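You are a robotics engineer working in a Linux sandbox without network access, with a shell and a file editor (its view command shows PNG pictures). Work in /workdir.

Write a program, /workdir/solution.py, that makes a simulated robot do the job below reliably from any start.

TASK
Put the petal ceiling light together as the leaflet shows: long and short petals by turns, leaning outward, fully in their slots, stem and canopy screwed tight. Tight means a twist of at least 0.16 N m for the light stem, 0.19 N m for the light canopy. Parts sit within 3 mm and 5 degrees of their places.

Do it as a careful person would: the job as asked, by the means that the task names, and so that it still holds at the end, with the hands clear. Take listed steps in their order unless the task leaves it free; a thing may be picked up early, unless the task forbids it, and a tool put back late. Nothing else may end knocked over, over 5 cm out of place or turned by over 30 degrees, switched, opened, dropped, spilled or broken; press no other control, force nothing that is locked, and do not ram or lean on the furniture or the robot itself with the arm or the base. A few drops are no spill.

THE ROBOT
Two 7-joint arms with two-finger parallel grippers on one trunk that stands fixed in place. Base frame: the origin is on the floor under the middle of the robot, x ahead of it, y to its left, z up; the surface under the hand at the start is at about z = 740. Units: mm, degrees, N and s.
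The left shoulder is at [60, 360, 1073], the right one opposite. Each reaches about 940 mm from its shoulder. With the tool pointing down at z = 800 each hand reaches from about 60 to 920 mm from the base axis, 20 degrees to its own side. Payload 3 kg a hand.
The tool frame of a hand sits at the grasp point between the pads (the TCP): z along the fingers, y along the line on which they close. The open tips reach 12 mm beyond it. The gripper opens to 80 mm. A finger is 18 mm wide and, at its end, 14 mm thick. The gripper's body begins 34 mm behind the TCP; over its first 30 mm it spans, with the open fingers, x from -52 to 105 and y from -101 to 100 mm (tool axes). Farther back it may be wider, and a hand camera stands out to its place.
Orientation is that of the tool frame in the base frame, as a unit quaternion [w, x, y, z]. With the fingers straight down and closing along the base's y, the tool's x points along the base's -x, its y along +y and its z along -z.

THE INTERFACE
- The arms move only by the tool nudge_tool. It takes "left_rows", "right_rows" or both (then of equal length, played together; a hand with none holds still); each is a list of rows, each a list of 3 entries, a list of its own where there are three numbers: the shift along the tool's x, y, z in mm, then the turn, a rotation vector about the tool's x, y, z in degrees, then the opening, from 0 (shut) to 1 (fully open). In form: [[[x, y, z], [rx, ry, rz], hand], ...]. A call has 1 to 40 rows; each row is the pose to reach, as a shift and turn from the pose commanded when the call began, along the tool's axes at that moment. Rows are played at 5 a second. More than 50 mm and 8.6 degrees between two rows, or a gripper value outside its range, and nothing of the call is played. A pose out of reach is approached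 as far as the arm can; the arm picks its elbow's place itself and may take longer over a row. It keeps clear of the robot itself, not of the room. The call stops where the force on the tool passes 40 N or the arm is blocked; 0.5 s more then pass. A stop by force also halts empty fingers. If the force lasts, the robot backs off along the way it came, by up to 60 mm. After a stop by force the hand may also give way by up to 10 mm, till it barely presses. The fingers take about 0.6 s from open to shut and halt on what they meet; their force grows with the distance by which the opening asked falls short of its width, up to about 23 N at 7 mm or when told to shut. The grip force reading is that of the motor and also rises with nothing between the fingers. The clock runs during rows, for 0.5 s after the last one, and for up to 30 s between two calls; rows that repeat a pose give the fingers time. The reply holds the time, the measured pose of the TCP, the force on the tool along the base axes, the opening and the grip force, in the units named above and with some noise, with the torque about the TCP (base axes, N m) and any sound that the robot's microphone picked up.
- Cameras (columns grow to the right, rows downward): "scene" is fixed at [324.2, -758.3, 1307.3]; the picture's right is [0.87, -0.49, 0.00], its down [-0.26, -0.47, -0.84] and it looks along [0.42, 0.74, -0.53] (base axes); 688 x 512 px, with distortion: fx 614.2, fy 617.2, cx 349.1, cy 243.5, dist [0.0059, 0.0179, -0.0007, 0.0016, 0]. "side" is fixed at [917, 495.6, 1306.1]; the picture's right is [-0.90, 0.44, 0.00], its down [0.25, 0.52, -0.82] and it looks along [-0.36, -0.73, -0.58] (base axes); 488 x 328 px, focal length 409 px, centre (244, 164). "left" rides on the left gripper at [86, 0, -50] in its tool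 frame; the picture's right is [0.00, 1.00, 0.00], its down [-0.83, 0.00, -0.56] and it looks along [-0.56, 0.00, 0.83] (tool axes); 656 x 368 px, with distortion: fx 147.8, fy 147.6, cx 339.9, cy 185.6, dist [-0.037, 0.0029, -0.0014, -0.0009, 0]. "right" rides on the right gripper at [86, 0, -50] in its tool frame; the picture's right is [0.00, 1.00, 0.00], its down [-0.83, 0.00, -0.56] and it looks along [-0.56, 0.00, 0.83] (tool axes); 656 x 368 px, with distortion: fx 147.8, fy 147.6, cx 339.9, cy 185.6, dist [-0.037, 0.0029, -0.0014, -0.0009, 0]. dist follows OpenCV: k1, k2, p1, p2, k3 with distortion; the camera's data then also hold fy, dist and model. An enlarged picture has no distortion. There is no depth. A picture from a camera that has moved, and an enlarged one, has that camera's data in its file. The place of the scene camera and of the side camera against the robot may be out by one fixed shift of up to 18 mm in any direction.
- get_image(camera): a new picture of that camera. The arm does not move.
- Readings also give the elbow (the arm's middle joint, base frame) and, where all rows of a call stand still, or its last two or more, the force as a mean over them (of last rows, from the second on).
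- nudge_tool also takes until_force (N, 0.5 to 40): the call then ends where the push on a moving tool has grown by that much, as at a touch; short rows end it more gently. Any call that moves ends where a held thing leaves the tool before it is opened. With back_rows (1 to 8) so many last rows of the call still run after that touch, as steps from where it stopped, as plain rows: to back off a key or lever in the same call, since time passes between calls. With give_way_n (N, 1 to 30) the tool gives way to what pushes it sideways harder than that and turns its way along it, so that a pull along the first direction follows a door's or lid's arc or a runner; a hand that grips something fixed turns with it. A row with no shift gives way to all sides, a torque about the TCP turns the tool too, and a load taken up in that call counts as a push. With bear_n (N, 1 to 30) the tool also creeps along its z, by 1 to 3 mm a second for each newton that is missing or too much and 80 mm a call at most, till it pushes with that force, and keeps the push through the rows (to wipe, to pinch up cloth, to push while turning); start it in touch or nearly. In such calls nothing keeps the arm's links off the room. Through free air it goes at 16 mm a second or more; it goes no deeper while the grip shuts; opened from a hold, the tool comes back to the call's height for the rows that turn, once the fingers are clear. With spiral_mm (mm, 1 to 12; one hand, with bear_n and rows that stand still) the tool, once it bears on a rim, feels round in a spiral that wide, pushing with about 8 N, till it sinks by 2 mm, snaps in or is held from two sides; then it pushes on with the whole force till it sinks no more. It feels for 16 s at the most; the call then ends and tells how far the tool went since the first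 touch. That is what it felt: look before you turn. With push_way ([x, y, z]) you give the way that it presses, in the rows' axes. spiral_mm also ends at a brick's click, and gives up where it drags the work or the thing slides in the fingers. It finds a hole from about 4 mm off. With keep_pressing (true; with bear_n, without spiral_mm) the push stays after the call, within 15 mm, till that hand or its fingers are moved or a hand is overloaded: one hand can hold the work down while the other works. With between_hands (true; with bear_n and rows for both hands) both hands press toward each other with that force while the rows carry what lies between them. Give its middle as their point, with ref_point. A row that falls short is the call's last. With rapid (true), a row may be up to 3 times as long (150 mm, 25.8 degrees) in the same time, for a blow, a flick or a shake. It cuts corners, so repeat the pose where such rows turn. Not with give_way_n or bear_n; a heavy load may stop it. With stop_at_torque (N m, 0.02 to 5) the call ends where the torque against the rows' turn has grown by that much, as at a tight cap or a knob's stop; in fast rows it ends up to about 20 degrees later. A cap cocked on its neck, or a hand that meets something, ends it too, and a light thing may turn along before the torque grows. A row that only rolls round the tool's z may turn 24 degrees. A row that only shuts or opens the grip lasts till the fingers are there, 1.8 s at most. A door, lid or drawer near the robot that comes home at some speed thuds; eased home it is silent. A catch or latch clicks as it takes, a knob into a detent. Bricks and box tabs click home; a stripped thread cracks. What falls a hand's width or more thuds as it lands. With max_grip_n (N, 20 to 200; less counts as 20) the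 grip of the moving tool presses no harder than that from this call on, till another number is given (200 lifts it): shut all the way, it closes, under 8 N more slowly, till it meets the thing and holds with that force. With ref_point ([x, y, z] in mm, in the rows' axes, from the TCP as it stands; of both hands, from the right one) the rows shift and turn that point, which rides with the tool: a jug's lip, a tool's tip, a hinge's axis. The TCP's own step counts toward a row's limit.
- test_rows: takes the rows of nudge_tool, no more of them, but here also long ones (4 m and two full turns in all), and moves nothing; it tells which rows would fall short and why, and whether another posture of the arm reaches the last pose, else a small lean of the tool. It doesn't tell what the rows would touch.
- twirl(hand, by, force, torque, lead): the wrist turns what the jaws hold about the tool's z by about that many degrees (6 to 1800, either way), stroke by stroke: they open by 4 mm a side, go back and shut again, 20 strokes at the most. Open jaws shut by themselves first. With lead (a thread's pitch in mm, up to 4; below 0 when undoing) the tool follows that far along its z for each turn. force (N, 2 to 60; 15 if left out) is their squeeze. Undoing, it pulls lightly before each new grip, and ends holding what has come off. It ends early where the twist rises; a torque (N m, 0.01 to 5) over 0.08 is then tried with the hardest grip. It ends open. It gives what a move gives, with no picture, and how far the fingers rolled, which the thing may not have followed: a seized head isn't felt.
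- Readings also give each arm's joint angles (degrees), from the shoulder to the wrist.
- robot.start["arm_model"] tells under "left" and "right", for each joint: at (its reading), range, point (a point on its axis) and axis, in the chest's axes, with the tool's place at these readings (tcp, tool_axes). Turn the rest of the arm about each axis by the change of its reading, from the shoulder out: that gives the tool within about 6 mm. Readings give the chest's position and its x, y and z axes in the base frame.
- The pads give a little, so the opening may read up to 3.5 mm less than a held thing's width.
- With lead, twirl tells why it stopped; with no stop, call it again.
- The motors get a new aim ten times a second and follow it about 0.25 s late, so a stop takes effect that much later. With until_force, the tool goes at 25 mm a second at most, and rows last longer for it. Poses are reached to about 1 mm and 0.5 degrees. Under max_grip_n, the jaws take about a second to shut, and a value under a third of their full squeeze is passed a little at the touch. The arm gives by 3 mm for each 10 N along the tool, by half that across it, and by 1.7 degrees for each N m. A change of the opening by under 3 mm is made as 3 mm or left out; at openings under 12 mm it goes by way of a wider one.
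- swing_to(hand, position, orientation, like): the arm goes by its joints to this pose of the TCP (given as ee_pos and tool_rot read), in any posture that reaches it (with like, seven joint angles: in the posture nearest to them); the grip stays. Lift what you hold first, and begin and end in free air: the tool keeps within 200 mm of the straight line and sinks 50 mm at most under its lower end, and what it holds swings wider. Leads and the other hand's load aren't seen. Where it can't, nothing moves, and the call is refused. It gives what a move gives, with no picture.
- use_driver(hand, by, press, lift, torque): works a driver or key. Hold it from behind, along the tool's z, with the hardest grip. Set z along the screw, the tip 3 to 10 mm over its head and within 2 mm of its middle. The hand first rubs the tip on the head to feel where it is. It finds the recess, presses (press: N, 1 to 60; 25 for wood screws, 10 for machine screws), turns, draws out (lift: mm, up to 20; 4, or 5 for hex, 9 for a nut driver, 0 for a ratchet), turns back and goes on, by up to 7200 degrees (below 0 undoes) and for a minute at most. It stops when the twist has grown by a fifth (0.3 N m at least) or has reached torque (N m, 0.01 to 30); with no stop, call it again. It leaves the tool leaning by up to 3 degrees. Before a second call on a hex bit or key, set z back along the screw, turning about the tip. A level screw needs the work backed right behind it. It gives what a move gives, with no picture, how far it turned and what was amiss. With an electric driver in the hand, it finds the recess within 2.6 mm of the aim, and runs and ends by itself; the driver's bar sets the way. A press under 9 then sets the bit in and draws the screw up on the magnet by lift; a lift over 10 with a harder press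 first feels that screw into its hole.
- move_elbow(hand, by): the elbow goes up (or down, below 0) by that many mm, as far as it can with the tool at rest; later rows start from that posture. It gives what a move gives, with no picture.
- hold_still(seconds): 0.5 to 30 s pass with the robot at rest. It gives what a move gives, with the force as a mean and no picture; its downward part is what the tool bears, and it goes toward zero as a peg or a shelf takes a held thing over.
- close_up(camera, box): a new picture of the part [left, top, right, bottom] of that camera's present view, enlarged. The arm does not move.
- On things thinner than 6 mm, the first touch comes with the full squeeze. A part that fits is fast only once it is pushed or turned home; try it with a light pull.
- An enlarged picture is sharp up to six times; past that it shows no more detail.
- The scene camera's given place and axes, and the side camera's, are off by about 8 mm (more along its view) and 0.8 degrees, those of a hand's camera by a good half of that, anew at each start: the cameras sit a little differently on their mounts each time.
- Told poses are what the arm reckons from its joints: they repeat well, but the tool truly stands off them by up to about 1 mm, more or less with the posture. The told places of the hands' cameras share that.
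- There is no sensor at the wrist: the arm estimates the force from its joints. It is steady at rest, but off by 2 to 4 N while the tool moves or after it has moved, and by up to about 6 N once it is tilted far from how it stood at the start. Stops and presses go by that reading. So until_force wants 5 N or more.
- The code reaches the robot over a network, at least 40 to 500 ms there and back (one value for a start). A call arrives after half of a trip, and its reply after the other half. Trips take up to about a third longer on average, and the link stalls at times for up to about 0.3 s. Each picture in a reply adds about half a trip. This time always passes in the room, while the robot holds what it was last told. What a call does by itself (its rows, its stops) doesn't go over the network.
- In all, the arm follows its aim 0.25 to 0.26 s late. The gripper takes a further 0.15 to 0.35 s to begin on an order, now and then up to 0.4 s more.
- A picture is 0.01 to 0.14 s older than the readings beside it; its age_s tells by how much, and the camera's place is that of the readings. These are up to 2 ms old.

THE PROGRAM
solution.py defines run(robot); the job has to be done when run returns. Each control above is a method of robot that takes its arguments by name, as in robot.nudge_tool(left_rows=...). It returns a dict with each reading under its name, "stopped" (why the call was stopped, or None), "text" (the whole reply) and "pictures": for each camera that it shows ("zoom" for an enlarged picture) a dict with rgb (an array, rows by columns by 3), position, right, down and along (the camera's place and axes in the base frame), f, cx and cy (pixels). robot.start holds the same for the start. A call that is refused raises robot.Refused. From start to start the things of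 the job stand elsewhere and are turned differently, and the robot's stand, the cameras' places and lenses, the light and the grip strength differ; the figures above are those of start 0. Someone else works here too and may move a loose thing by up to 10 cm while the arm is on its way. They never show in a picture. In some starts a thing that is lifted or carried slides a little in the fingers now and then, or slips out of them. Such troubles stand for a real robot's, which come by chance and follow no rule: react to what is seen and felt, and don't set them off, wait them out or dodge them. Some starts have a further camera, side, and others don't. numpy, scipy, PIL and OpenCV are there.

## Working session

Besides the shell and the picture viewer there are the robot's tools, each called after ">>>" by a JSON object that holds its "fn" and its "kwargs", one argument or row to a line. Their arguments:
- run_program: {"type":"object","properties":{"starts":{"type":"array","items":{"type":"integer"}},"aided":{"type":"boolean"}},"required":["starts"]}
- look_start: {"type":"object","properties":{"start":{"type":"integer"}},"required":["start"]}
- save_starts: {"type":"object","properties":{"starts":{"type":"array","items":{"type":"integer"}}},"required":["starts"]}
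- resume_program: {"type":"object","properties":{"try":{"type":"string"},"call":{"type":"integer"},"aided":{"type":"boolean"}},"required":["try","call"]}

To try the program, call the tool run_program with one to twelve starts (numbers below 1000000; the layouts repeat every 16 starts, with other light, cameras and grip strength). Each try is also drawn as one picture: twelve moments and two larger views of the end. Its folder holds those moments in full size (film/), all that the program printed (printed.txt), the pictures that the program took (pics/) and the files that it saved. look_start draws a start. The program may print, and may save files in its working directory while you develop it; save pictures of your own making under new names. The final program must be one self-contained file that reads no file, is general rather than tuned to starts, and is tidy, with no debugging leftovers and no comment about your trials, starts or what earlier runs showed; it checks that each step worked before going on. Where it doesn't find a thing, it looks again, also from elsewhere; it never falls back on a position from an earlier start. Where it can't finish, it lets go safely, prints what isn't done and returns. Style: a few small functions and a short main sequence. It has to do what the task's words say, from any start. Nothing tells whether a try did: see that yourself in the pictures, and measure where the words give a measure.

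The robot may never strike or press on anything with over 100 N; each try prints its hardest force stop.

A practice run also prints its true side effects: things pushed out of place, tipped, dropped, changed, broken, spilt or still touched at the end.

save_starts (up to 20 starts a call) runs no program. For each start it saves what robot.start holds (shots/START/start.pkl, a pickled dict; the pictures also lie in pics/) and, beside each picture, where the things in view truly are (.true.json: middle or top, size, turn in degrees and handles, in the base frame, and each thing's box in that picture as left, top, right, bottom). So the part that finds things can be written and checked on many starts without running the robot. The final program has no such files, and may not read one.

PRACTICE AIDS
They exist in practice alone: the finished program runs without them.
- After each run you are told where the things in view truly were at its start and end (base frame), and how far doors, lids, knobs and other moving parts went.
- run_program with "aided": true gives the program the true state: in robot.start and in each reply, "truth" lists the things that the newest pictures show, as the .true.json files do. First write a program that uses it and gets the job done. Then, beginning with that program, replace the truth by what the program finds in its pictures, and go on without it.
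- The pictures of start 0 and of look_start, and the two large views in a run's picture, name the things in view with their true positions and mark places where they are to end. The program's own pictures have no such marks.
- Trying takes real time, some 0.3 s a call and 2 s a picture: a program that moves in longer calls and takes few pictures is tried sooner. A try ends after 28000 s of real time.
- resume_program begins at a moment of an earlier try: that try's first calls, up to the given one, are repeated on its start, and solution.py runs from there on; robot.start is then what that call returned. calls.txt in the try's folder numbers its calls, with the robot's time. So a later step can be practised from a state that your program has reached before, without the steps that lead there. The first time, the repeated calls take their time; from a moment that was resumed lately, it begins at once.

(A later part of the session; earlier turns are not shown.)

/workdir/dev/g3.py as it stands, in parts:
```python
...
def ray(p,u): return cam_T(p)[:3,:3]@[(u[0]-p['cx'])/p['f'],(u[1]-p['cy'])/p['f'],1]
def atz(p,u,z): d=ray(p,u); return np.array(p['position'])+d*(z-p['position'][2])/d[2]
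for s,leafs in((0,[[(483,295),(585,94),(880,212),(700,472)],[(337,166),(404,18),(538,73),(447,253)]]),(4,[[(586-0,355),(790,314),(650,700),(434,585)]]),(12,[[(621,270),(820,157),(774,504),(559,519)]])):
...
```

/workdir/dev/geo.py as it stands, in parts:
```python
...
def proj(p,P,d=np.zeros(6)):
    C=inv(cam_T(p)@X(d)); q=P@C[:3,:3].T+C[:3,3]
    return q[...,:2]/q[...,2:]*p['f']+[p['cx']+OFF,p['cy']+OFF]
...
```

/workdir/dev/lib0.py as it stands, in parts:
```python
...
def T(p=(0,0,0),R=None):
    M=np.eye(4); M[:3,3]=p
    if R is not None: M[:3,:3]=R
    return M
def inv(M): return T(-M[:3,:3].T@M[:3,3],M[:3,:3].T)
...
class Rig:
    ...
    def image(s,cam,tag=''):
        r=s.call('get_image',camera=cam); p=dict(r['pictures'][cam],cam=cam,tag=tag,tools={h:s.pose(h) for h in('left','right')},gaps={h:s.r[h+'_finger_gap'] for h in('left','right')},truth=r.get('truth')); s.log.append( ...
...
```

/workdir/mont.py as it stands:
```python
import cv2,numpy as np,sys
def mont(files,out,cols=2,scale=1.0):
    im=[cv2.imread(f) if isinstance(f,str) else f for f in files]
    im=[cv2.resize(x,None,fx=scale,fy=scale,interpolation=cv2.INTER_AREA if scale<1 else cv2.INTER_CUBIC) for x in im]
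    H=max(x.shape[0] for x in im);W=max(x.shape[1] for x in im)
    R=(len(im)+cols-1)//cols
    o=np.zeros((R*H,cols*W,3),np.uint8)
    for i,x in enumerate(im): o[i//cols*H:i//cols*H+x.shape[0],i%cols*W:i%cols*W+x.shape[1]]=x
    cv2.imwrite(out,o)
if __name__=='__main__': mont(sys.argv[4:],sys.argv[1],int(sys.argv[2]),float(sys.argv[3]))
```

View /workdir/v/a.png

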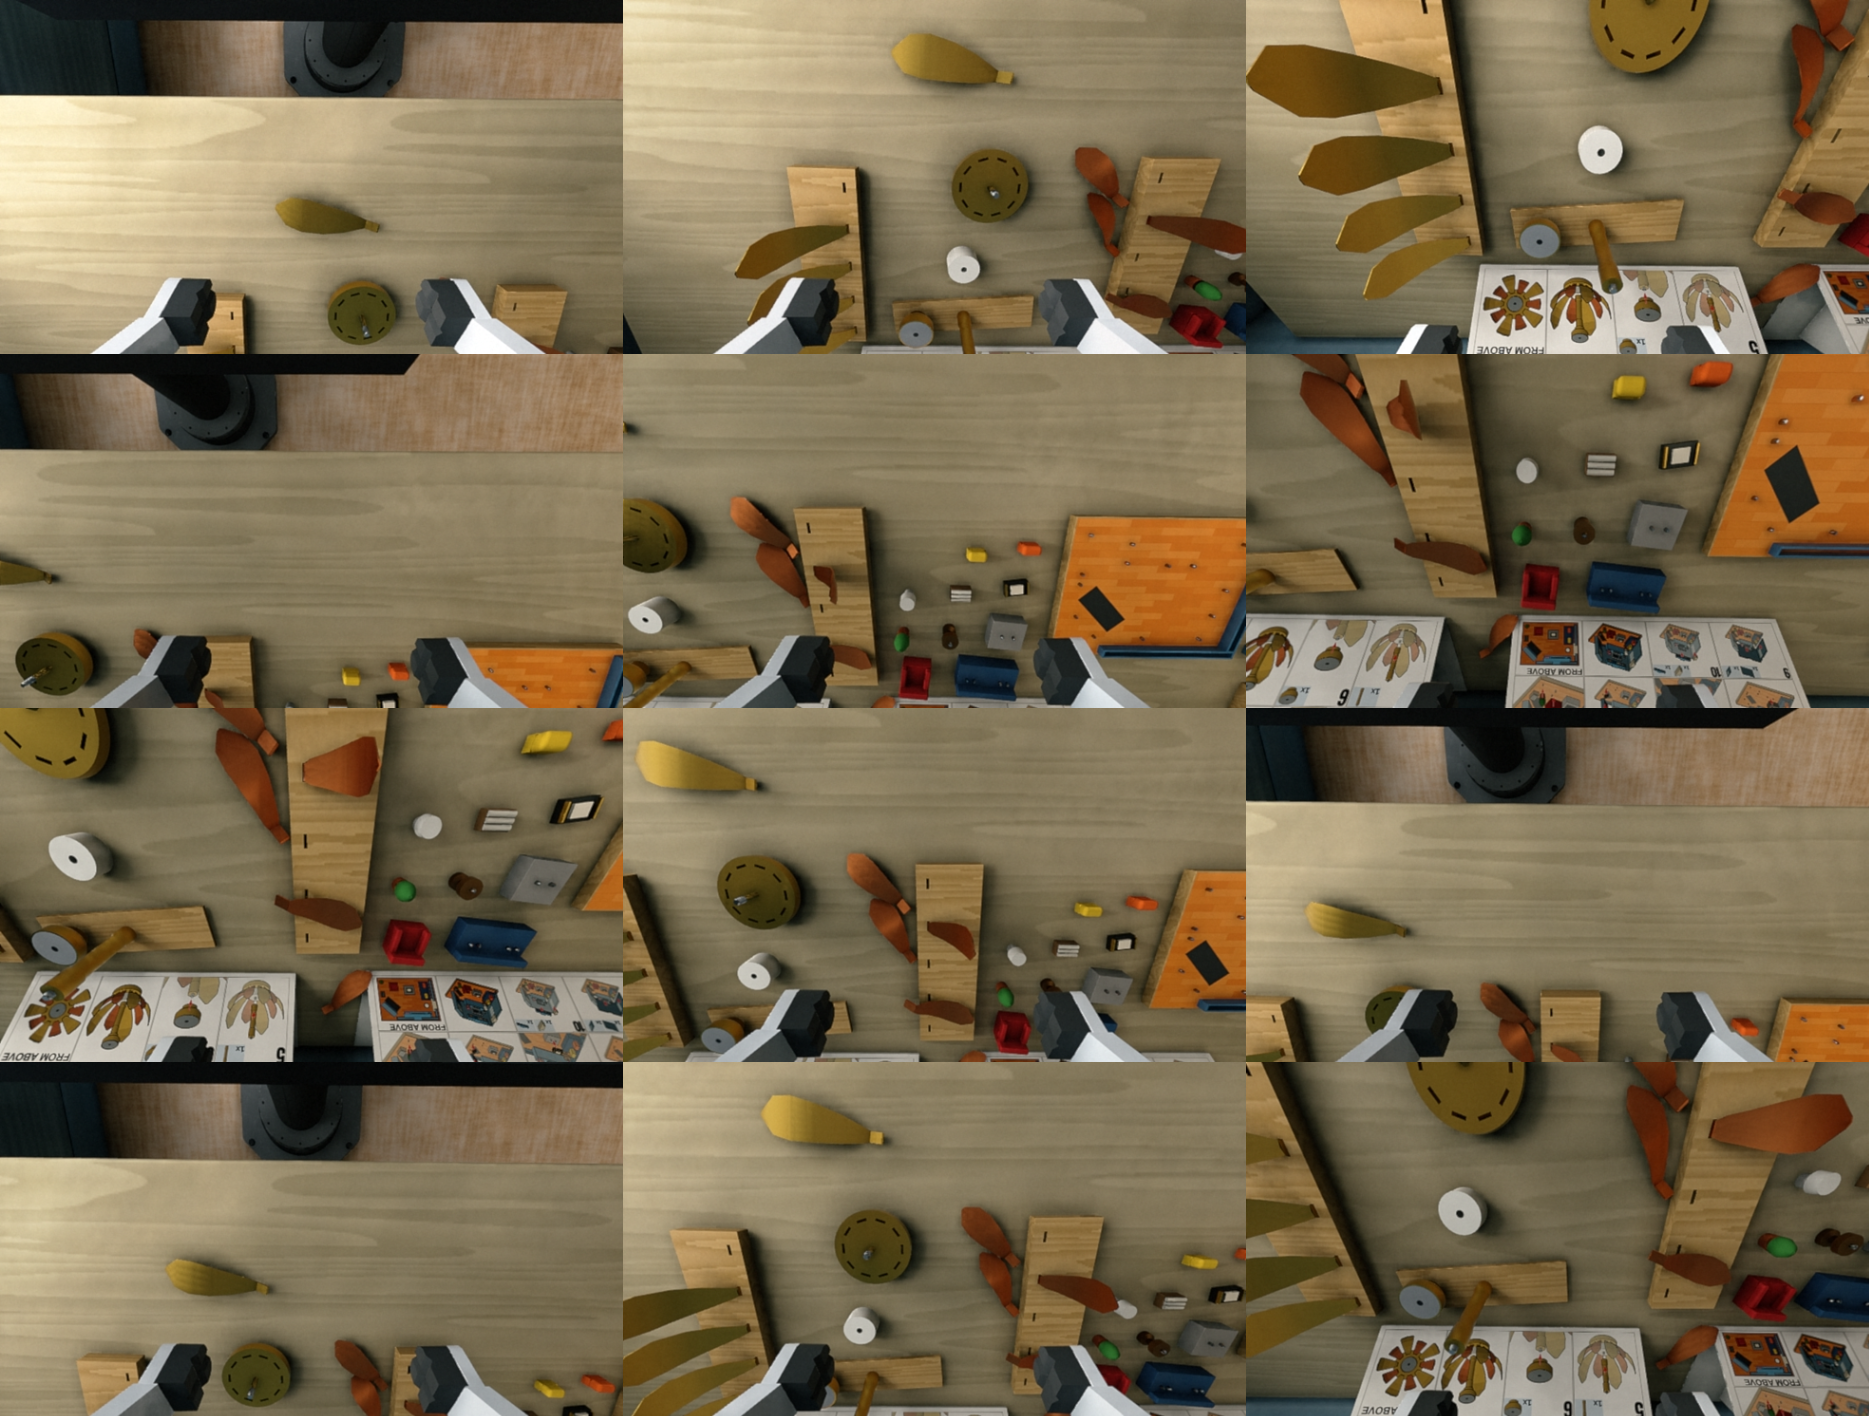

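```bash
cd /workdir; cat > dev/c1.py <<'E'
from geo import *
np.set_printoptions(precision=2,suppress=True,linewidth=150)
out=[]
for s in range(16,32):
    L=pickle.load(open(f'data/s{s}.pkl','rb'))[:-1]
    for cam in('left','right'):
        V=[p for p in L if p['cam']==cam and p['tag']=='survey']; U=[]
        for p in V:
            f=np.log(cv2.GaussianBlur(p['rgb'].astype(np.float32),(0,0),.8)+3)[:280]
            uv=np.stack([f[...,0]-f[...,1],f[...,1]-f[...,2]],-1)
            P=np.array([[x,y,740] for x in range(330,850,10) for y in range(-550,450,10)]); q=proj(p,P).astype(int); q=q[(q>=0).all(1)&(q<[656,280]).all(1)]
            U.append((uv,uv[q[:,1],q[:,0]],f[q[:,1],q[:,0],1]))
        w=np.median(np.vstack([u[1] for u in U]),0)
        if s<22: print(s,cam,w,np.array([np.median(u[1],0) for u in U]).T.ravel(),np.exp([np.median(u[2]) for u in U]).round())
        a=np.vstack([u[0].reshape(-1,2) for u in U])-w
        H=np.histogram2d(a[:,1],a[:,0],bins=(220,220),range=[[-.6,1.6],[-.6,1.6]])[0]
        im=cv2.applyColorMap((np.log1p(H)/9*255).clip(0,255).astype(np.uint8),cv2.COLORMAP_TURBO)
        for t in(10,60,110,160,210): im[t,::4]=255; im[::4,t]=255
        out.append(im)
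mont(out,'v/a.png',8)
E
python3 dev/c1.py
```

```text
16 left [0.13 0.32] [0.13 0.14 0.16 0.16 0.13 0.13 0.13 0.13 0.16 0.3  0.34 0.41 0.43 0.32 0.3  0.29 0.32 0.41] [136. 122.  82.  90. 126. 135. 133. 116.  94.]
16 right [0.13 0.31] [0.13 0.13 0.14 0.24 0.13 0.13 0.13 0.14 0.24 0.28 0.3  0.36 0.5  0.31 0.29 0.29 0.31 0.49] [148. 132. 124. 113. 125. 140. 149. 126.  96.]
17 left [0.08 0.27] [0.08 0.09 0.1  0.09 0.08 0.08 0.08 0.08 0.1  0.25 0.28 0.34 0.32 0.26 0.25 0.24 0.25 0.35] [133. 121.  95.  98. 132. 133. 140. 146. 100.]
17 right [0.1  0.25] [0.1  0.1  0.11 0.1  0.1  0.1  0.1  0.11 0.13 0.24 0.25 0.29 0.3  0.25 0.24 0.24 0.26 0.38] [168. 161. 145. 121. 150. 180. 163. 136. 106.]
18 left [0.11 0.29] [0.1  0.11 0.12 0.12 0.11 0.11 0.1  0.11 0.12 0.26 0.31 0.35 0.34 0.29 0.26 0.26 0.29 0.33] [126. 119.  82. 101. 115. 127. 133. 120.  91.]
18 right [0.11 0.28] [0.11 0.11 0.11 0.14 0.11 0.11 0.11 0.11 0.14 0.26 0.27 0.31 0.39 0.28 0.26 0.26 0.28 0.38] [152. 130. 115. 100. 123. 139. 133. 129. 109.]
19 left [0.11 0.3 ] [0.11 0.11 0.13 0.13 0.11 0.11 0.11 0.11 0.15 0.28 0.3  0.4  0.38 0.3  0.28 0.27 0.29 0.46] [142. 134.  96.  99. 140. 155. 163. 141. 100.]
19 right [0.15 0.3 ] [0.15 0.15 0.15 0.15 0.15 0.14 0.15 0.15 0.17 0.3  0.29 0.33 0.35 0.29 0.28 0.29 0.3  0.4 ] [150. 146. 142. 121. 159. 184. 171. 147. 112.]
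20 left [0.09 0.28] [0.08 0.09 0.1  0.1  0.09 0.08 0.08 0.09 0.1  0.25 0.29 0.33 0.34 0.28 0.25 0.24 0.27 0.32] [128. 103.  83.  83. 104. 124. 128. 110.  92.]
20 right [0.13 0.31] [0.12 0.12 0.13 0.23 0.13 0.12 0.12 0.13 0.19 0.28 0.29 0.35 0.48 0.31 0.29 0.29 0.31 0.45] [146. 144. 131. 116. 135. 145. 155. 141. 115.]
21 left [0.16 0.3 ] [0.15 0.16 0.18 0.17 0.16 0.15 0.15 0.15 0.19 0.28 0.31 0.37 0.37 0.3  0.27 0.27 0.3  0.39] [140. 129.  91.  89. 125. 160. 130. 130.  96.]
21 right [0.11 0.28] [0.11 0.11 0.11 0.12 0.11 0.11 0.11 0.11 0.23 0.26 0.27 0.31 0.33 0.27 0.26 0.26 0.28 0.49] [167. 144. 121. 123. 161. 161. 167. 148. 106.]
```

View /workdir/v/a.png

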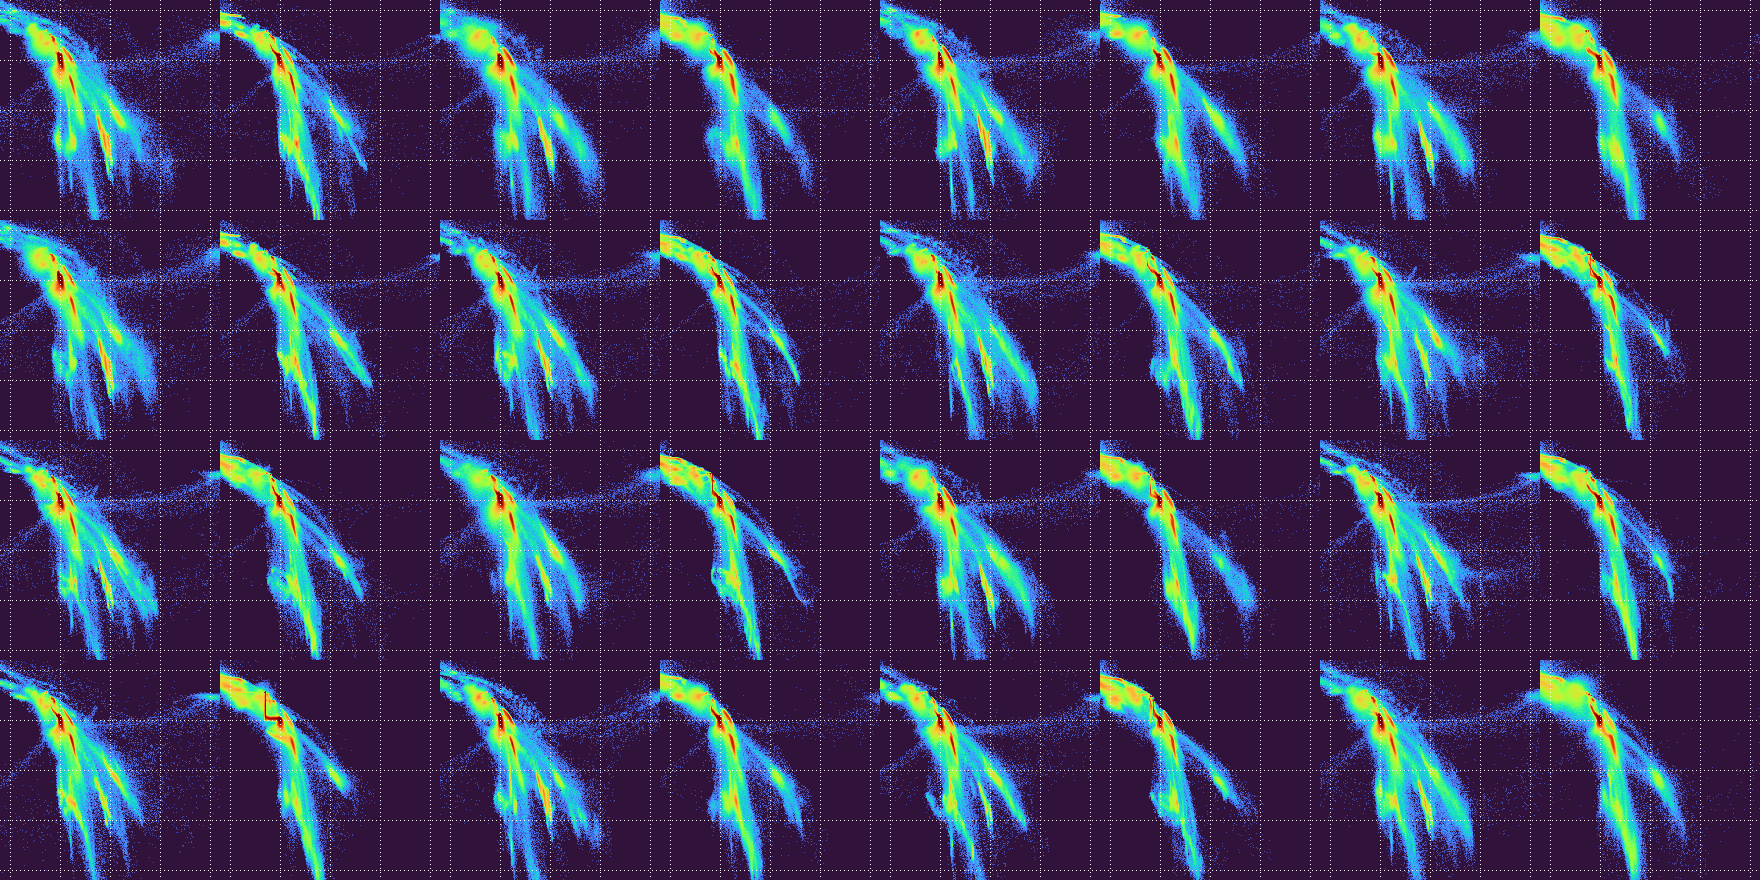

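```bash
mkdir -p /workdir/src; cd /workdir
cat > src/00_head.py <<'E'
"""Put the petal ceiling light together: ring, short petals, long petals, stem, canopy.

The parts are found by fitting their shapes to the outlines in the hand cameras' pictures.
Poses are 4 x 4 matrices in the base frame; lengths are in mm and angles in degrees.
"""
import copy
import itertools

import cv2
import numpy as np
from scipy import ndimage
from scipy.spatial import cKDTree
from scipy.spatial.transform import Rotation

TABLE = 740.0
HANDS = ("right", "left")
UP = np.array([0.0, 0.0, 1.0])


class Trouble(Exception):
    """A step did not work out."""


# ---------------------------------------------------------------- geometry

def pose(place=(0, 0, 0), axes=None):
    out = np.eye(4)
    out[:3, 3] = place
    if axes is not None:
        out[:3, :3] = axes
    return out


def shift(x=0.0, y=0.0, z=0.0):
    return pose((x, y, z))


def turn(x=0.0, y=0.0, z=0.0):
    """The pose that turns by a rotation vector."""
    return pose(axes=cv2.Rodrigues(np.radians([x, y, z], dtype=float))[0])


def twist(of):
    """Shift and rotation vector of a pose."""
    return np.r_[of[:3, 3], Rotation.from_matrix(of[:3, :3]).as_rotvec(degrees=True)]


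def untwist(six):
    return shift(*six[:3]) @ turn(*six[3:6])


def inverse(of):
    return np.linalg.inv(of)


def moved(by, points):
    return np.asarray(points) @ np.swapaxes(by[..., :3, :3], -1, -2) + (
        by[:3, 3] if by.ndim == 2 else by[..., None, :3, 3])


def length(vectors):
    return np.linalg.norm(vectors, axis=-1)


def unit(vectors):
    vectors = np.asarray(vectors, float)
    return vectors / (length(vectors)[..., None] + 1e-12)


def tool_pose(place, along, closing):
    """The tool at a place, fingers along one direction, closing as near as may be along another."""
    z = unit(along)
    x = unit(np.cross(closing, z))
    return pose(place, np.c_[x, np.cross(z, x), z])


def downward(yaw=0.0, pitch=0.0):
    """Fingers down; with yaw 0 the camera looks ahead, and pitch swings the fingers that way."""
    return turn(z=yaw) @ turn(y=180 - pitch)


def ramp(value, zero, one):
    return np.clip((value - zero) / (one - zero), 0, 1)


E
cat > src/05_shapes.py <<'E'
# ---------------------------------------------------------------- shapes of the things

class Shape:
    """A body lofted through cross sections, with points along its edges and on its skin.

    `marks` are closed lines on upward faces (slots, holes, rims) that show in pictures too.
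    """

    def __init__(self, name, colour, sections, marks=(), spacing=2.5):
        self.name, self.colour = name, colour
        self.sections = np.array(sections, float)
        rings, corners = self.sections.shape[:2]
        self.vertices = self.sections.reshape(-1, 3)
        self.middle = (self.vertices.min(0) + self.vertices.max(0)) / 2
        self.radius = length(self.vertices - self.middle).max()
        index = np.arange(rings * corners).reshape(rings, corners)
        beside = np.roll(index, -1, 1)
        quads = np.stack([index[:-1], beside[:-1], beside[1:], index[1:]], -1).reshape(-1, 4)
        self.faces = list(quads) + [index[0, ::-1], index[-1]]
        self.edges = self._edge_points(spacing)
        self.marks = self._mark_points(marks, spacing)
        self.skin = np.vstack([polygon_points(self.vertices[face], 3.0) for face in self.faces])
        self.skin = thinned(self.skin, 2.5)

    def _edge_points(self, spacing):
        """Rows of: point, direction, and the normals of the two faces that meet there."""
        normals = {}
        for face in self.faces:
            corners = self.vertices[face]
            normal = unit(np.cross(corners, np.roll(corners, -1, 0)).sum(0))
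            for ends in zip(face, np.roll(face, -1)):
                normals.setdefault(tuple(sorted(ends)), []).append(normal)
        return np.array([[point, unit(self.vertices[b] - self.vertices[a]), *pair]
                         for (a, b), pair in normals.items()
                         for point in line_points(self.vertices[a], self.vertices[b], spacing)])

    @staticmethod
    def _mark_points(marks, spacing):
        return np.array([[point, unit(b - a)] for line in marks
                         for a, b in zip(line, np.roll(line, -1, 0))
                         for point in line_points(a, b, spacing)]).reshape(-1, 2, 3)


def line_points(a, b, spacing):
    count = max(1, round(length(b - a) / spacing))
    return a + np.outer((np.arange(count) + 0.5) / count, b - a)


def polygon_points(corners, spacing):
    """Points all over a convex polygon."""
    middle = corners.mean(0)
    steps = int(length(corners - middle).max() / spacing) + 1
    rings = [middle + (corners - middle) * (k + 1) / steps for k in range(steps)]
    return np.vstack([corners] + [line_points(a, b, spacing) for ring in rings[::-1]
                                  for a, b in zip(ring, np.roll(ring, -1, 0))])


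def thinned(points, cell):
    _, first = np.unique(np.floor(points / cell).astype(int), axis=0, return_index=True)
    return points[first]


def circle(radius, height, corners=36):
    angle = np.arange(corners) * 2 * np.pi / corners
    return np.c_[radius * np.cos(angle), radius * np.sin(angle), np.full(corners, height)]


def oblong(thick, wide, height=0.0):
    return np.array([[u * thick / 2, v * wide / 2, height]
                     for u, v in ((1, -1), (1, 1), (-1, 1), (-1, -1))])


def round_shape(name, colour, outline, marks=()):
    return Shape(name, colour, [circle(r, z) for r, z in outline], marks)


def petal_shape(name, colour, blade):
    """Origin at the root of the tab, z up along the tab, x the way the blade leans.

    `blade` lists x, z and width where its facets meet.
    """
    spine = np.array([(0, 0, TAB_WIDTH)] + blade, float)
    slope = np.degrees(np.arctan2(*np.diff(spine[:, :2], axis=0).T))
    slope = np.r_[(slope[:-1] + slope[1:]) / 2, slope[-1]]
    sections = [oblong(1.7, 11, -TAB_LENGTH), oblong(3, TAB_WIDTH, 1.5 - TAB_LENGTH),
                oblong(3, TAB_WIDTH)]
    sections += [moved(shift(x, 0, z) @ turn(y=lean), oblong(1.0, width))
                 for (x, z, width), lean in zip(blade, slope)]
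    shape = Shape(name, colour, sections)
    shape.spine = np.vstack([(0, -TAB_LENGTH, TAB_WIDTH), spine])
    return shape


TAB_WIDTH, TAB_LENGTH = 13.0, 20.3
HUB_TOP, POST_TOP, RING_HEIGHT, STEM_HEIGHT, CANOPY_HEIGHT = 26.0, 64.0, 30.0, 138.0, 36.0
SLOTS = [turn(z=36 * k) @ shift(40, 0, HUB_TOP) for k in range(10)]

SHORT = petal_shape("short petal", "copper", [
    (5.3, 5.06, 20.16), (19.66, 15.83, 26.3), (33.83, 30.7, 34.37), (43.82, 49.94, 39.25),
    (47.32, 67.85, 34.27), (48.23, 83.92, 6.5)])
LONG = petal_shape("long petal", "brass", [
    (6.57, 7.1, 19.06), (27.5, 23.25, 32.06), (47.32, 44.1, 41.94), (61.11, 71.0, 48.0),
    (65.91, 95.8, 42.05), (67.02, 118.0, 7.5)])
HUB = round_shape("hub", "brass", [(52, 8), (52, HUB_TOP)],
                  [moved(slot, oblong(3.5, 13.6)) for slot in SLOTS] + [circle(52, HUB_TOP)])
POST = round_shape("post", "brass", [(4, HUB_TOP), (4, POST_TOP)])
RING = round_shape("ring", "white", [(24, 0), (24, RING_HEIGHT)],
                   [circle(4.5, RING_HEIGHT, 16), circle(24, RING_HEIGHT)])
STEM = round_shape("stem", "brass", [(11, 0), (11, 20), (10, 20.5), (10, 101.5), (11, 102), (11, 130)])
CANOPY = round_shape("canopy", "brass", [(17, 0), (17, 12), (28, 16), (28, CANOPY_HEIGHT)],
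                     [circle(26, CANOPY_HEIGHT), circle(4, CANOPY_HEIGHT, 16)])


E
cat > src/10_vision.py <<'E'
# ---------------------------------------------------------------- pictures and outline fitting

class Camera:
    """What is learnt about a camera: its offset from the told place and the table's colour in it."""

    def __init__(self, name):
        self.name = name
        self.offset = np.eye(4)
        self.table_colour = np.array([0.11, 0.28])


class View:
    """One undistorted picture."""

    def __init__(self, camera, picture):
        self.camera, self.rgb = camera, picture["rgb"]
        self.told = told_pose(picture)
        self.focal = picture["f"]
        self.centre = np.array([picture["cx"], picture["cy"]]) - 0.5
        self.open = np.ones(self.rgb.shape[:2], np.uint8)
        self.tone = cv2.GaussianBlur(np.sqrt(self.rgb.astype(np.float32)), (0, 0), 0.6)
        self.maps = {}

    @property
    def pose(self):
        return self.told @ self.camera.offset

    def project(self, points):
        seen = moved(inverse(self.pose), points)
        return seen[..., :2] / np.maximum(seen[..., 2:], 1e-3) * self.focal + self.centre

    def at(self, image, pixels, outside=0):
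        """The values of an image at the nearest pixels."""
        height, width = image.shape[:2]
        u, v = np.moveaxis(np.rint(np.clip(pixels, -1, 1e4)).astype(np.int32), -1, 0)
        values = image[np.clip(v, 0, height - 1), np.clip(u, 0, width - 1)]
        values[(u < 0) | (v < 0) | (u >= width) | (v >= height)] = outside
        return values

    def shows(self, points):
        return self.at(self.open, self.project(points)) > 0

    def silhouette(self, shape, where):
        mask = np.zeros_like(self.open)
        corners = moved(where, shape.vertices)
        if moved(inverse(self.pose), corners)[:, 2].min() > 5:
            pixels = np.rint(self.project(corners) * 8).astype(np.int32)
            for face in shape.faces:
                cv2.fillConvexPoly(mask, pixels[face], 1, shift=3)
        return mask

    def without(self, things, rim=2):
        """This view with the given (shape, pose) pairs blanked out."""
        out = copy.copy(self)
        for shape, where in things:
            out.open = out.open & ~grown(self.silhouette(shape, where), rim)
        return out

    def seen_from(self, frame):
        out = copy.copy(self)
        out.told = inverse(frame) @ self.told
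        return out

    def chroma(self):
        """Log red/green, log green/blue and log green."""
        logs = np.log(cv2.GaussianBlur(self.rgb.astype(np.float32), (0, 0), 0.7) + 3)
        return np.dstack([logs[..., 0] - logs[..., 1], logs[..., 1] - logs[..., 2], logs[..., 1]])

    def colour(self, name):
        """How much each pixel looks like a material, from 0 to 1."""
        if name not in self.maps:
            red, yellow, light = np.moveaxis(self.chroma() - np.r_[self.camera.table_colour, 0], -1, 0)
            self.maps[name] = COLOURS[name](red, yellow, light).astype(np.float32)
        return self.maps[name]


COLOURS = {
    "brass": lambda r, y, l: ramp(y - 0.5 * r, 0.36, 0.52) * ramp(r - 0.2 * y, 0.24, 0.14),
    "copper": lambda r, y, l: ramp(r, 0.2, 0.32) * ramp(r - 0.62 * y, 0.04, 0.16) * ramp(y - 0.3 * r, -0.15, -0.03),
    "wood": lambda r, y, l: ramp(r, 0.04, 0.08) * ramp(r, 0.3, 0.22) * ramp(y, 0.06, 0.13) * ramp(y, 0.62, 0.5),
    "white": lambda r, y, l: ramp(y, -0.1, -0.18) * ramp(abs(r + 0.07), 0.16, 0.1) * ramp(l, 3.9, 4.3),
    "table": lambda r, y, l: ramp(r, 0.08, 0.04) * ramp(r, -0.15, -0.09) * ramp(y, -0.16, -0.1) * ramp(y, 0.36, 0.26),
}


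def told_pose(picture):
    axes = np.array([picture["right"], picture["down"], picture["along"]]).T
    return pose(picture["position"], Rotation.from_matrix(axes).as_matrix())


def grown(mask, pixels):
    return cv2.dilate(mask, np.ones((2 * pixels + 1,) * 2, np.uint8))


def outline(view, shape, where):
    """Points of the shape that should show as edges.

    Gives them with their outward normals across the line of sight, and which are on the silhouette.
    """
    eye = moved(inverse(where), view.pose[:3, 3])
    points, along, one, other = np.swapaxes(shape.edges, 0, 1)
    rim = ((points - eye) * one).sum(1) * ((points - eye) * other).sum(1) < 0
    points, normals = points[rim], unit(np.cross(along[rim], points[rim] - eye))
    normals *= np.sign((normals * (one + other)[rim]).sum(1))[:, None]
    just_outside = points + normals * (2.2 * length(points - eye) / view.focal)[:, None]
    rim = view.at(view.silhouette(shape, where), view.project(moved(where, just_outside))) == 0
    marks, along = np.swapaxes(shape.marks[shape.marks[:, 0, 2] < eye[2]], 0, 1)
    points = moved(where, np.vstack([points[rim], marks]))
    normals = np.vstack([normals[rim], unit(np.cross(along, marks - eye))]) @ where[:3, :3].T
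    on_rim = np.arange(len(points)) < rim.sum()
    shown = view.shows(points)
    return points[shown], normals[shown], on_rim[shown]


def find_edges(view, shape, where, reach):
    """Search across the outline for the picture's edges.

    Gives points, normals, the way to the edge in mm, the edge's strength (0 to 1) and mm per pixel.
    """
    points, normals, on_rim = outline(view, shape, where)
    if len(points) == 0:
        return points, normals, np.zeros(0), np.zeros(0), np.zeros(0)
    pixels = view.project(points)
    across = view.project(points + 0.1 * normals) - pixels
    pixel_size = 0.1 / length(across)
    across = unit(across)
    half = int(np.clip(reach / np.median(pixel_size), 2, 40) * 2)
    steps = np.arange(-half - 4, half + 5) * 0.5
    lines = pixels[:, None] + across[:, None] * steps[:, None]
    sideways = (across[:, ::-1] * [1, -1])[:, None]

    def profile(image):
        return sum(cv2.remap(image, (lines + k * sideways).astype(np.float32), None, cv2.INTER_LINEAR,
                             borderMode=cv2.BORDER_REPLICATE) for k in (-1, 0, 1)) / 3

    tone, material = profile(view.tone), profile(view.colour(shape.colour))
    contrast = length(tone[:, 6:-2] - tone[:, 2:-6])
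    likely = (0.1 + 0.9 * material[:, :-8]) * (1 - 0.7 * material[:, 8:])
    likely[~on_rim] = 1
    likely *= view.at(view.open, lines[:, 4:-4])
    peak = contrast >= ndimage.maximum_filter1d(contrast, 3, axis=1)
    peak[:, [0, -1]] = False
    score = np.tanh(contrast / 1.5) * likely * peak
    best = np.clip((score * (1 - 0.5 * (steps[4:-4] * 2 / half) ** 2)).argmax(1), 1, 2 * half - 1)
    rows = np.arange(len(best))
    before, top, after = (contrast[rows, best + k] for k in (-1, 0, 1))
    between = np.clip(0.5 * (after - before) / (2 * top - before - after + 1e-6), -0.5, 0.5)
    way = (steps[best + 4] + 0.5 * between) * pixel_size
    return points, normals, way, ramp(score[rows, best], 0.08, 0.4), pixel_size


def motion_rows(points, normals, frame):
    """How far each point moves along its normal for each small shift and turn of a frame."""
    points, normals = moved(inverse(frame), points), normals @ frame[:3, :3]
    return np.c_[normals, np.radians(np.cross(points, normals))]


def robust_step(rows, way, weight, noise, reach, so_far, leeway):
    """Least squares that ignores stray edges and keeps within about `leeway` of the first guess."""
    stiffness = 1 / np.square(leeway)
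    step = np.zeros(len(leeway))
    for width in reach * np.array([1, 0.6, 0.4, 0.25, 0.25]):
        trust = weight / noise ** 2 / (1 + ((rows @ step - way) / np.maximum(width, noise)) ** 2) ** 2
        step = np.linalg.solve((rows.T * trust) @ rows + np.diag(stiffness),
                               (rows.T * trust) @ way - stiffness * so_far)
    return step


FREE = (20, 20, 20, 20, 20, 20)
UPRIGHT = (20, 20, 1, 0.001, 0.001, 20)


def fit(shape, guess, views, reaches=(4, 2, 1, 0.6), leeway=FREE, about=None):
    """Move the shape till its outline lies on the pictures' edges.

    Gives its pose and the share of its outline that does. `leeway` holds in the frame `about`.
    """
    about = shift(*shape.middle) if about is None else about
    where, support = guess, 0.0
    for reach in reaches:
        found = [find_edges(view, shape, where, reach) for view in views]
        if sum(len(edges[0]) for edges in found) < 20:
            return guess, 0.0
        points, normals, way, strength, pixel_size = map(np.concatenate, zip(*found))
        rows = motion_rows(points, normals, where @ about)
        so_far = twist(inverse(guess @ about) @ where @ about)
        step = robust_step(rows, way, strength, 0.1 + pixel_size, reach, so_far, leeway)
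        where = where @ about @ untwist(step) @ inverse(about)
        support = np.mean(strength * (abs(rows @ step - way) < 0.25 + 0.9 * pixel_size))
    return where, support


def calibrate(camera, hub, views):
    """Learn the camera's offset from views of the hub from several sides; gives the hub's pose."""
    first, leeway = hub, UPRIGHT + (4, 4, 4, 0.5, 0.5, 0.5)
    for reach in (7, 7, 5, 4, 3, 2, 1, 0.6, 0.6):
        found = [find_edges(view, HUB, hub, reach) for view in views]
        rows = np.vstack([np.c_[motion_rows(*edges[:2], hub), -motion_rows(*edges[:2], view.pose)]
                          for view, edges in zip(views, found)])
        _, _, way, strength, pixel_size = map(np.concatenate, zip(*found))
        so_far = np.r_[twist(inverse(first) @ hub), twist(camera.offset)]
        step = robust_step(rows, way, strength / 30, 0.1 + pixel_size, reach, so_far, leeway)
        hub, camera.offset = hub @ untwist(step[:6]), camera.offset @ untwist(step[6:])
    return hub


E
cat > dev/d.py <<'E'
import sys,glob,pickle,time; sys.path.insert(0,'/workdir')
for _f in sorted(glob.glob('/workdir/src/*.py')): exec(compile(open(_f).read(),_f,'exec'))
from mont import mont
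np.set_printoptions(precision=2,suppress=True,linewidth=160)
def show(view,things,sc=1,crop=None):
    im=cv2.resize(view.rgb[...,::-1],None,fx=sc,fy=sc,interpolation=cv2.INTER_CUBIC)
    m=cv2.resize(view.open,None,fx=sc,fy=sc,interpolation=cv2.INTER_NEAREST)==0; im[m]=im[m]*.6+[60,0,60]
    for s,w in things:
        for u in view.project(outline(view,s,w)[0]): cv2.circle(im,tuple(((u+.5)*sc*16-8).astype(int)),8 if sc<2 else 12,(255,255,0),-1,cv2.LINE_AA,4)
    return im
E
cat > dev/t1.py <<'E'
from d import *
for s in range(16,32):
    L=pickle.load(open(f'data/s{s}.pkl','rb')); tr=L.pop(); h=[t for t in tr if 'hub' in t['name']][0]
    for n in HANDS:
        c=Camera(n); V=[View(c,p) for p in L if p['cam']==n and p['tag']=='hub']
        H0=shift(*h['centre'][:2],740)@turn(z=h['yaw']); t=time.time()
        H=calibrate(c,H0,V); print(s,n,twist(inverse(H0)@H)[[0,1,2,5]],H[:2,3]-H0[:2,3],twist(c.offset),[round(float(fit(HUB,H,[v],(.6,),UPRIGHT)[1]),2) for v in V],np.array([length((fit(HUB,H,[v],(.6,.6),UPRIGHT)[0]-H)[:3,3]) for v in V]),round(time.time()-t,1))
E
python3 dev/t1.py
```

```text
16 right [ 1.97  0.46 -0.26 -0.05] [0.03 2.03] [-3.54  1.33 -1.02 -0.14 -0.11  0.04] [0.83, 0.89, 0.88, 0.82] [0.47 0.38 0.16 0.27] 0.4
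16 left [ 0.28 -0.1  -0.08 -0.41] [0.16 0.24] [-3.67 -2.79 -4.32  0.26 -0.26  0.08] [0.83, 0.88, 0.88, 0.84] [0.48 0.46 0.05 0.17] 0.3
17 right [ 0.89 -0.4  -0.13 -0.06] [-0.52 -0.83] [ 0.74 -4.96  6.63  0.2   0.02 -0.02] [0.82, 0.9, 0.88, 0.81] [0.09 0.31 0.24 0.35] 0.2
17 left [-0.05  0.8   0.41  0.25] [ 0.8  -0.06] [ 0.22 -1.59  0.47  0.22 -0.09 -0.09] [0.83, 0.87, 0.89, 0.85] [0.31 0.38 0.14 0.09] 0.2
18 right [ 1.17 -0.82  0.26 -0.42] [ 1.39 -0.35] [-2.63  0.53  2.26  0.12 -0.1  -0.03] [0.82, 0.88, 0.88, 0.81] [0.25 0.19 0.12 0.47] 0.3
18 left [ 0.08 -0.4   0.5   0.17] [ 0.22 -0.35] [-1.04  0.85  5.82  0.24  0.21  0.04] [0.84, 0.88, 0.9, 0.85] [0.48 0.19 0.15 0.15] 0.2
19 right [-1.04 -1.25 -0.52  0.41] [-1.23  1.06] [ -1.69  -0.48 -10.11  -0.08  -0.22  -0.03] [0.82, 0.9, 0.88, 0.8] [0.47 0.33 0.08 0.08] 0.3
19 left [-0.65  0.3  -0.03  0.09] [0.31 0.65] [-4.79 -3.09 -6.83  0.08 -0.06  0.03] [0.84, 0.86, 0.89, 0.85] [0.23 0.52 0.3  0.1 ] 0.3
20 right [-1.    0.44 -0.02  0.05] [-0.15 -1.08] [ 2.42 -1.05 -1.71  0.02 -0.04 -0.05] [0.61, 0.88, 0.88, 0.82] [0.83 0.24 0.27 0.45] 0.2
20 left [ 0.39 -0.06  0.27 -0.17] [-0.04  0.39] [ 5.27 -0.31  2.3   0.16  0.14 -0.13] [0.83, 0.85, 0.9, 0.85] [0.13 0.22 0.19 0.21] 0.2
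21 right [ 1.63  0.41 -0.26  0.38] [ 0.09 -1.68] [ 0.35 -1.28  5.1   0.   -0.09 -0.06] [0.77, 0.88, 0.89, 0.81] [0.53 0.16 0.35 0.31] 0.2
21 left [ 0.45 -0.59  0.04  0.62] [-0.67 -0.33] [ 0.87  0.56  4.29  0.21 -0.12 -0.02] [0.83, 0.89, 0.88, 0.85] [0.24 0.16 0.1  0.09] 0.2
22 right [-0.39 -1.67 -0.32 -0.25] [-1.71 -0.17] [ 4.51 -1.13 -1.1  -0.07  0.34  0.25] [0.87, 0.89, 0.88, 0.86] [0.12 0.33 0.45 0.17] 0.2
22 left [-0.2   0.34  0.01 -0.37] [0.26 0.3 ] [-0.34  0.93 -1.06  0.05 -0.24 -0.05] [0.8, 0.86, 0.92, 0.82] [0.25 0.08 0.14 0.35] 0.2
23 right [-1.43  0.1   1.08 -0.34] [-0.02  1.44] [ 6.2  -4.75 -0.17  0.02  0.26 -0.18] [0.81, 0.9, 0.88, 0.83] [0.27 0.3  0.2  0.25] 0.2
23 left [ 1.43  1.09  0.88 -0.28] [ 1.22 -1.33] [ 0.02 -0.6   4.01  0.49 -0.18 -0.13] [0.81, 0.88, 0.88, 0.85] [0.72 0.17 0.19 0.13] 0.3
24 right [ 0.05 -1.36 -0.17 -0.05] [-1.27 -0.49] [ 0.57  6.18 -2.33 -0.75 -0.21 -0.1 ] [0.82, 0.9, 0.91, 0.86] [0.41 0.12 0.12 0.13] 0.3
24 left [-0.14 -0.28 -0.04 -0.33] [-0.31  0.04] [ 3.2   0.5   8.04  0.1  -0.06 -0.19] [0.82, 0.87, 0.88, 0.86] [0.25 0.26 0.14 0.06] 0.2
25 right [ 1.85 -0.93 -0.11 -0.58] [ 2.   -0.56] [-2.82 -5.28 -4.78  0.22 -0.08  0.12] [0.78, 0.86, 0.86, 0.85] [0.2  0.14 0.11 0.26] 0.2
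25 left [ 0.3   1.19  0.26 -0.29] [0.06 1.22] [ 4.14  3.76  8.58 -0.24  0.1   0.07] [0.82, 0.89, 0.88, 0.83] [0.24 0.29 0.24 0.57] 0.2
26 right [-1.16 -0.61  0.14 -0.32] [0.21 1.3 ] [-1.67  3.43  1.84  0.11  0.03  0.05] [0.82, 0.88, 0.88, 0.83] [0.18 0.15 0.19 0.15] 0.2
26 left [ 0.58  0.73 -0.07 -0.22] [ 0.24 -0.9 ] [-0.01  1.92  1.82 -0.06 -0.18 -0.13] [0.84, 0.88, 0.89, 0.85] [0.15 0.12 0.06 0.04] 0.2
27 right [ 1.24 -1.13 -0.45  0.04] [-1.    1.34] [ 0.4   1.51 -2.64 -0.19 -0.12 -0.08] [0.81, 0.89, 0.89, 0.82] [0.23 0.17 0.13 0.2 ] 0.2
27 left [ 0.02 -0.74 -0.07 -0.47] [0.12 0.73] [ 1.3   1.53 -1.54  0.2   0.32  0.07] [0.82, 0.88, 0.89, 0.85] [0.23 0.17 0.15 0.13] 0.3
28 right [ 2.36 -0.44  0.36  0.47] [2.39 0.27] [0.51 0.74 5.56 0.36 0.14 0.05] [0.82, 0.88, 0.88, 0.85] [0.33 0.07 0.17 0.22] 0.2
28 left [-0.64  0.52 -0.45 -0.01] [-0.76  0.31] [-1.73 -0.55 -0.53 -0.15 -0.32 -0.08] [0.81, 0.9, 0.89, 0.85] [0.15 0.25 0.17 0.08] 0.2
29 right [-0.77  0.72 -0.24 -0.2 ] [ 0.81 -0.68] [ 2.91  2.08  3.11 -0.18 -0.03 -0.11] [0.85, 0.89, 0.89, 0.83] [0.23 0.08 0.17 0.1 ] 0.3
29 left [-0.38 -0.14  0.58 -0.15] [0.37 0.16] [-0.88 -0.24  0.64  0.26  0.13 -0.  ] [0.81, 0.88, 0.91, 0.85] [0.17 0.05 0.17 0.16] 0.3
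30 right [-0.82  1.41  0.    0.42] [-1.27  1.02] [-1.53 -3.58 -1.38  0.02 -0.05 -0.01] [0.81, 0.87, 0.88, 0.79] [0.19 0.11 0.15 0.15] 0.3
30 left [-0.17 -0.18 -0.47  0.34] [-0.09 -0.23] [-1.17  0.55 -7.86 -0.05  0.16  0.14] [0.83, 0.87, 0.9, 0.85] [0.38 0.06 0.28 0.06] 0.3
31 right [ 1.09 -0.74 -0.18  0.32] [ 1.24 -0.43] [-3.28  0.92 -4.61  0.01  0.14  0.12] [0.81, 0.87, 0.86, 0.83] [0.44 0.16 0.27 0.25] 0.3
31 left [-0.94 -1.2   0.43  0.13] [-0.6 -1.4] [ 0.05  0.01 -1.43 -0.16  0.06  0.04] [0.82, 0.89, 0.89, 0.85] [0.4  0.25 0.1  0.75] 0.2
```

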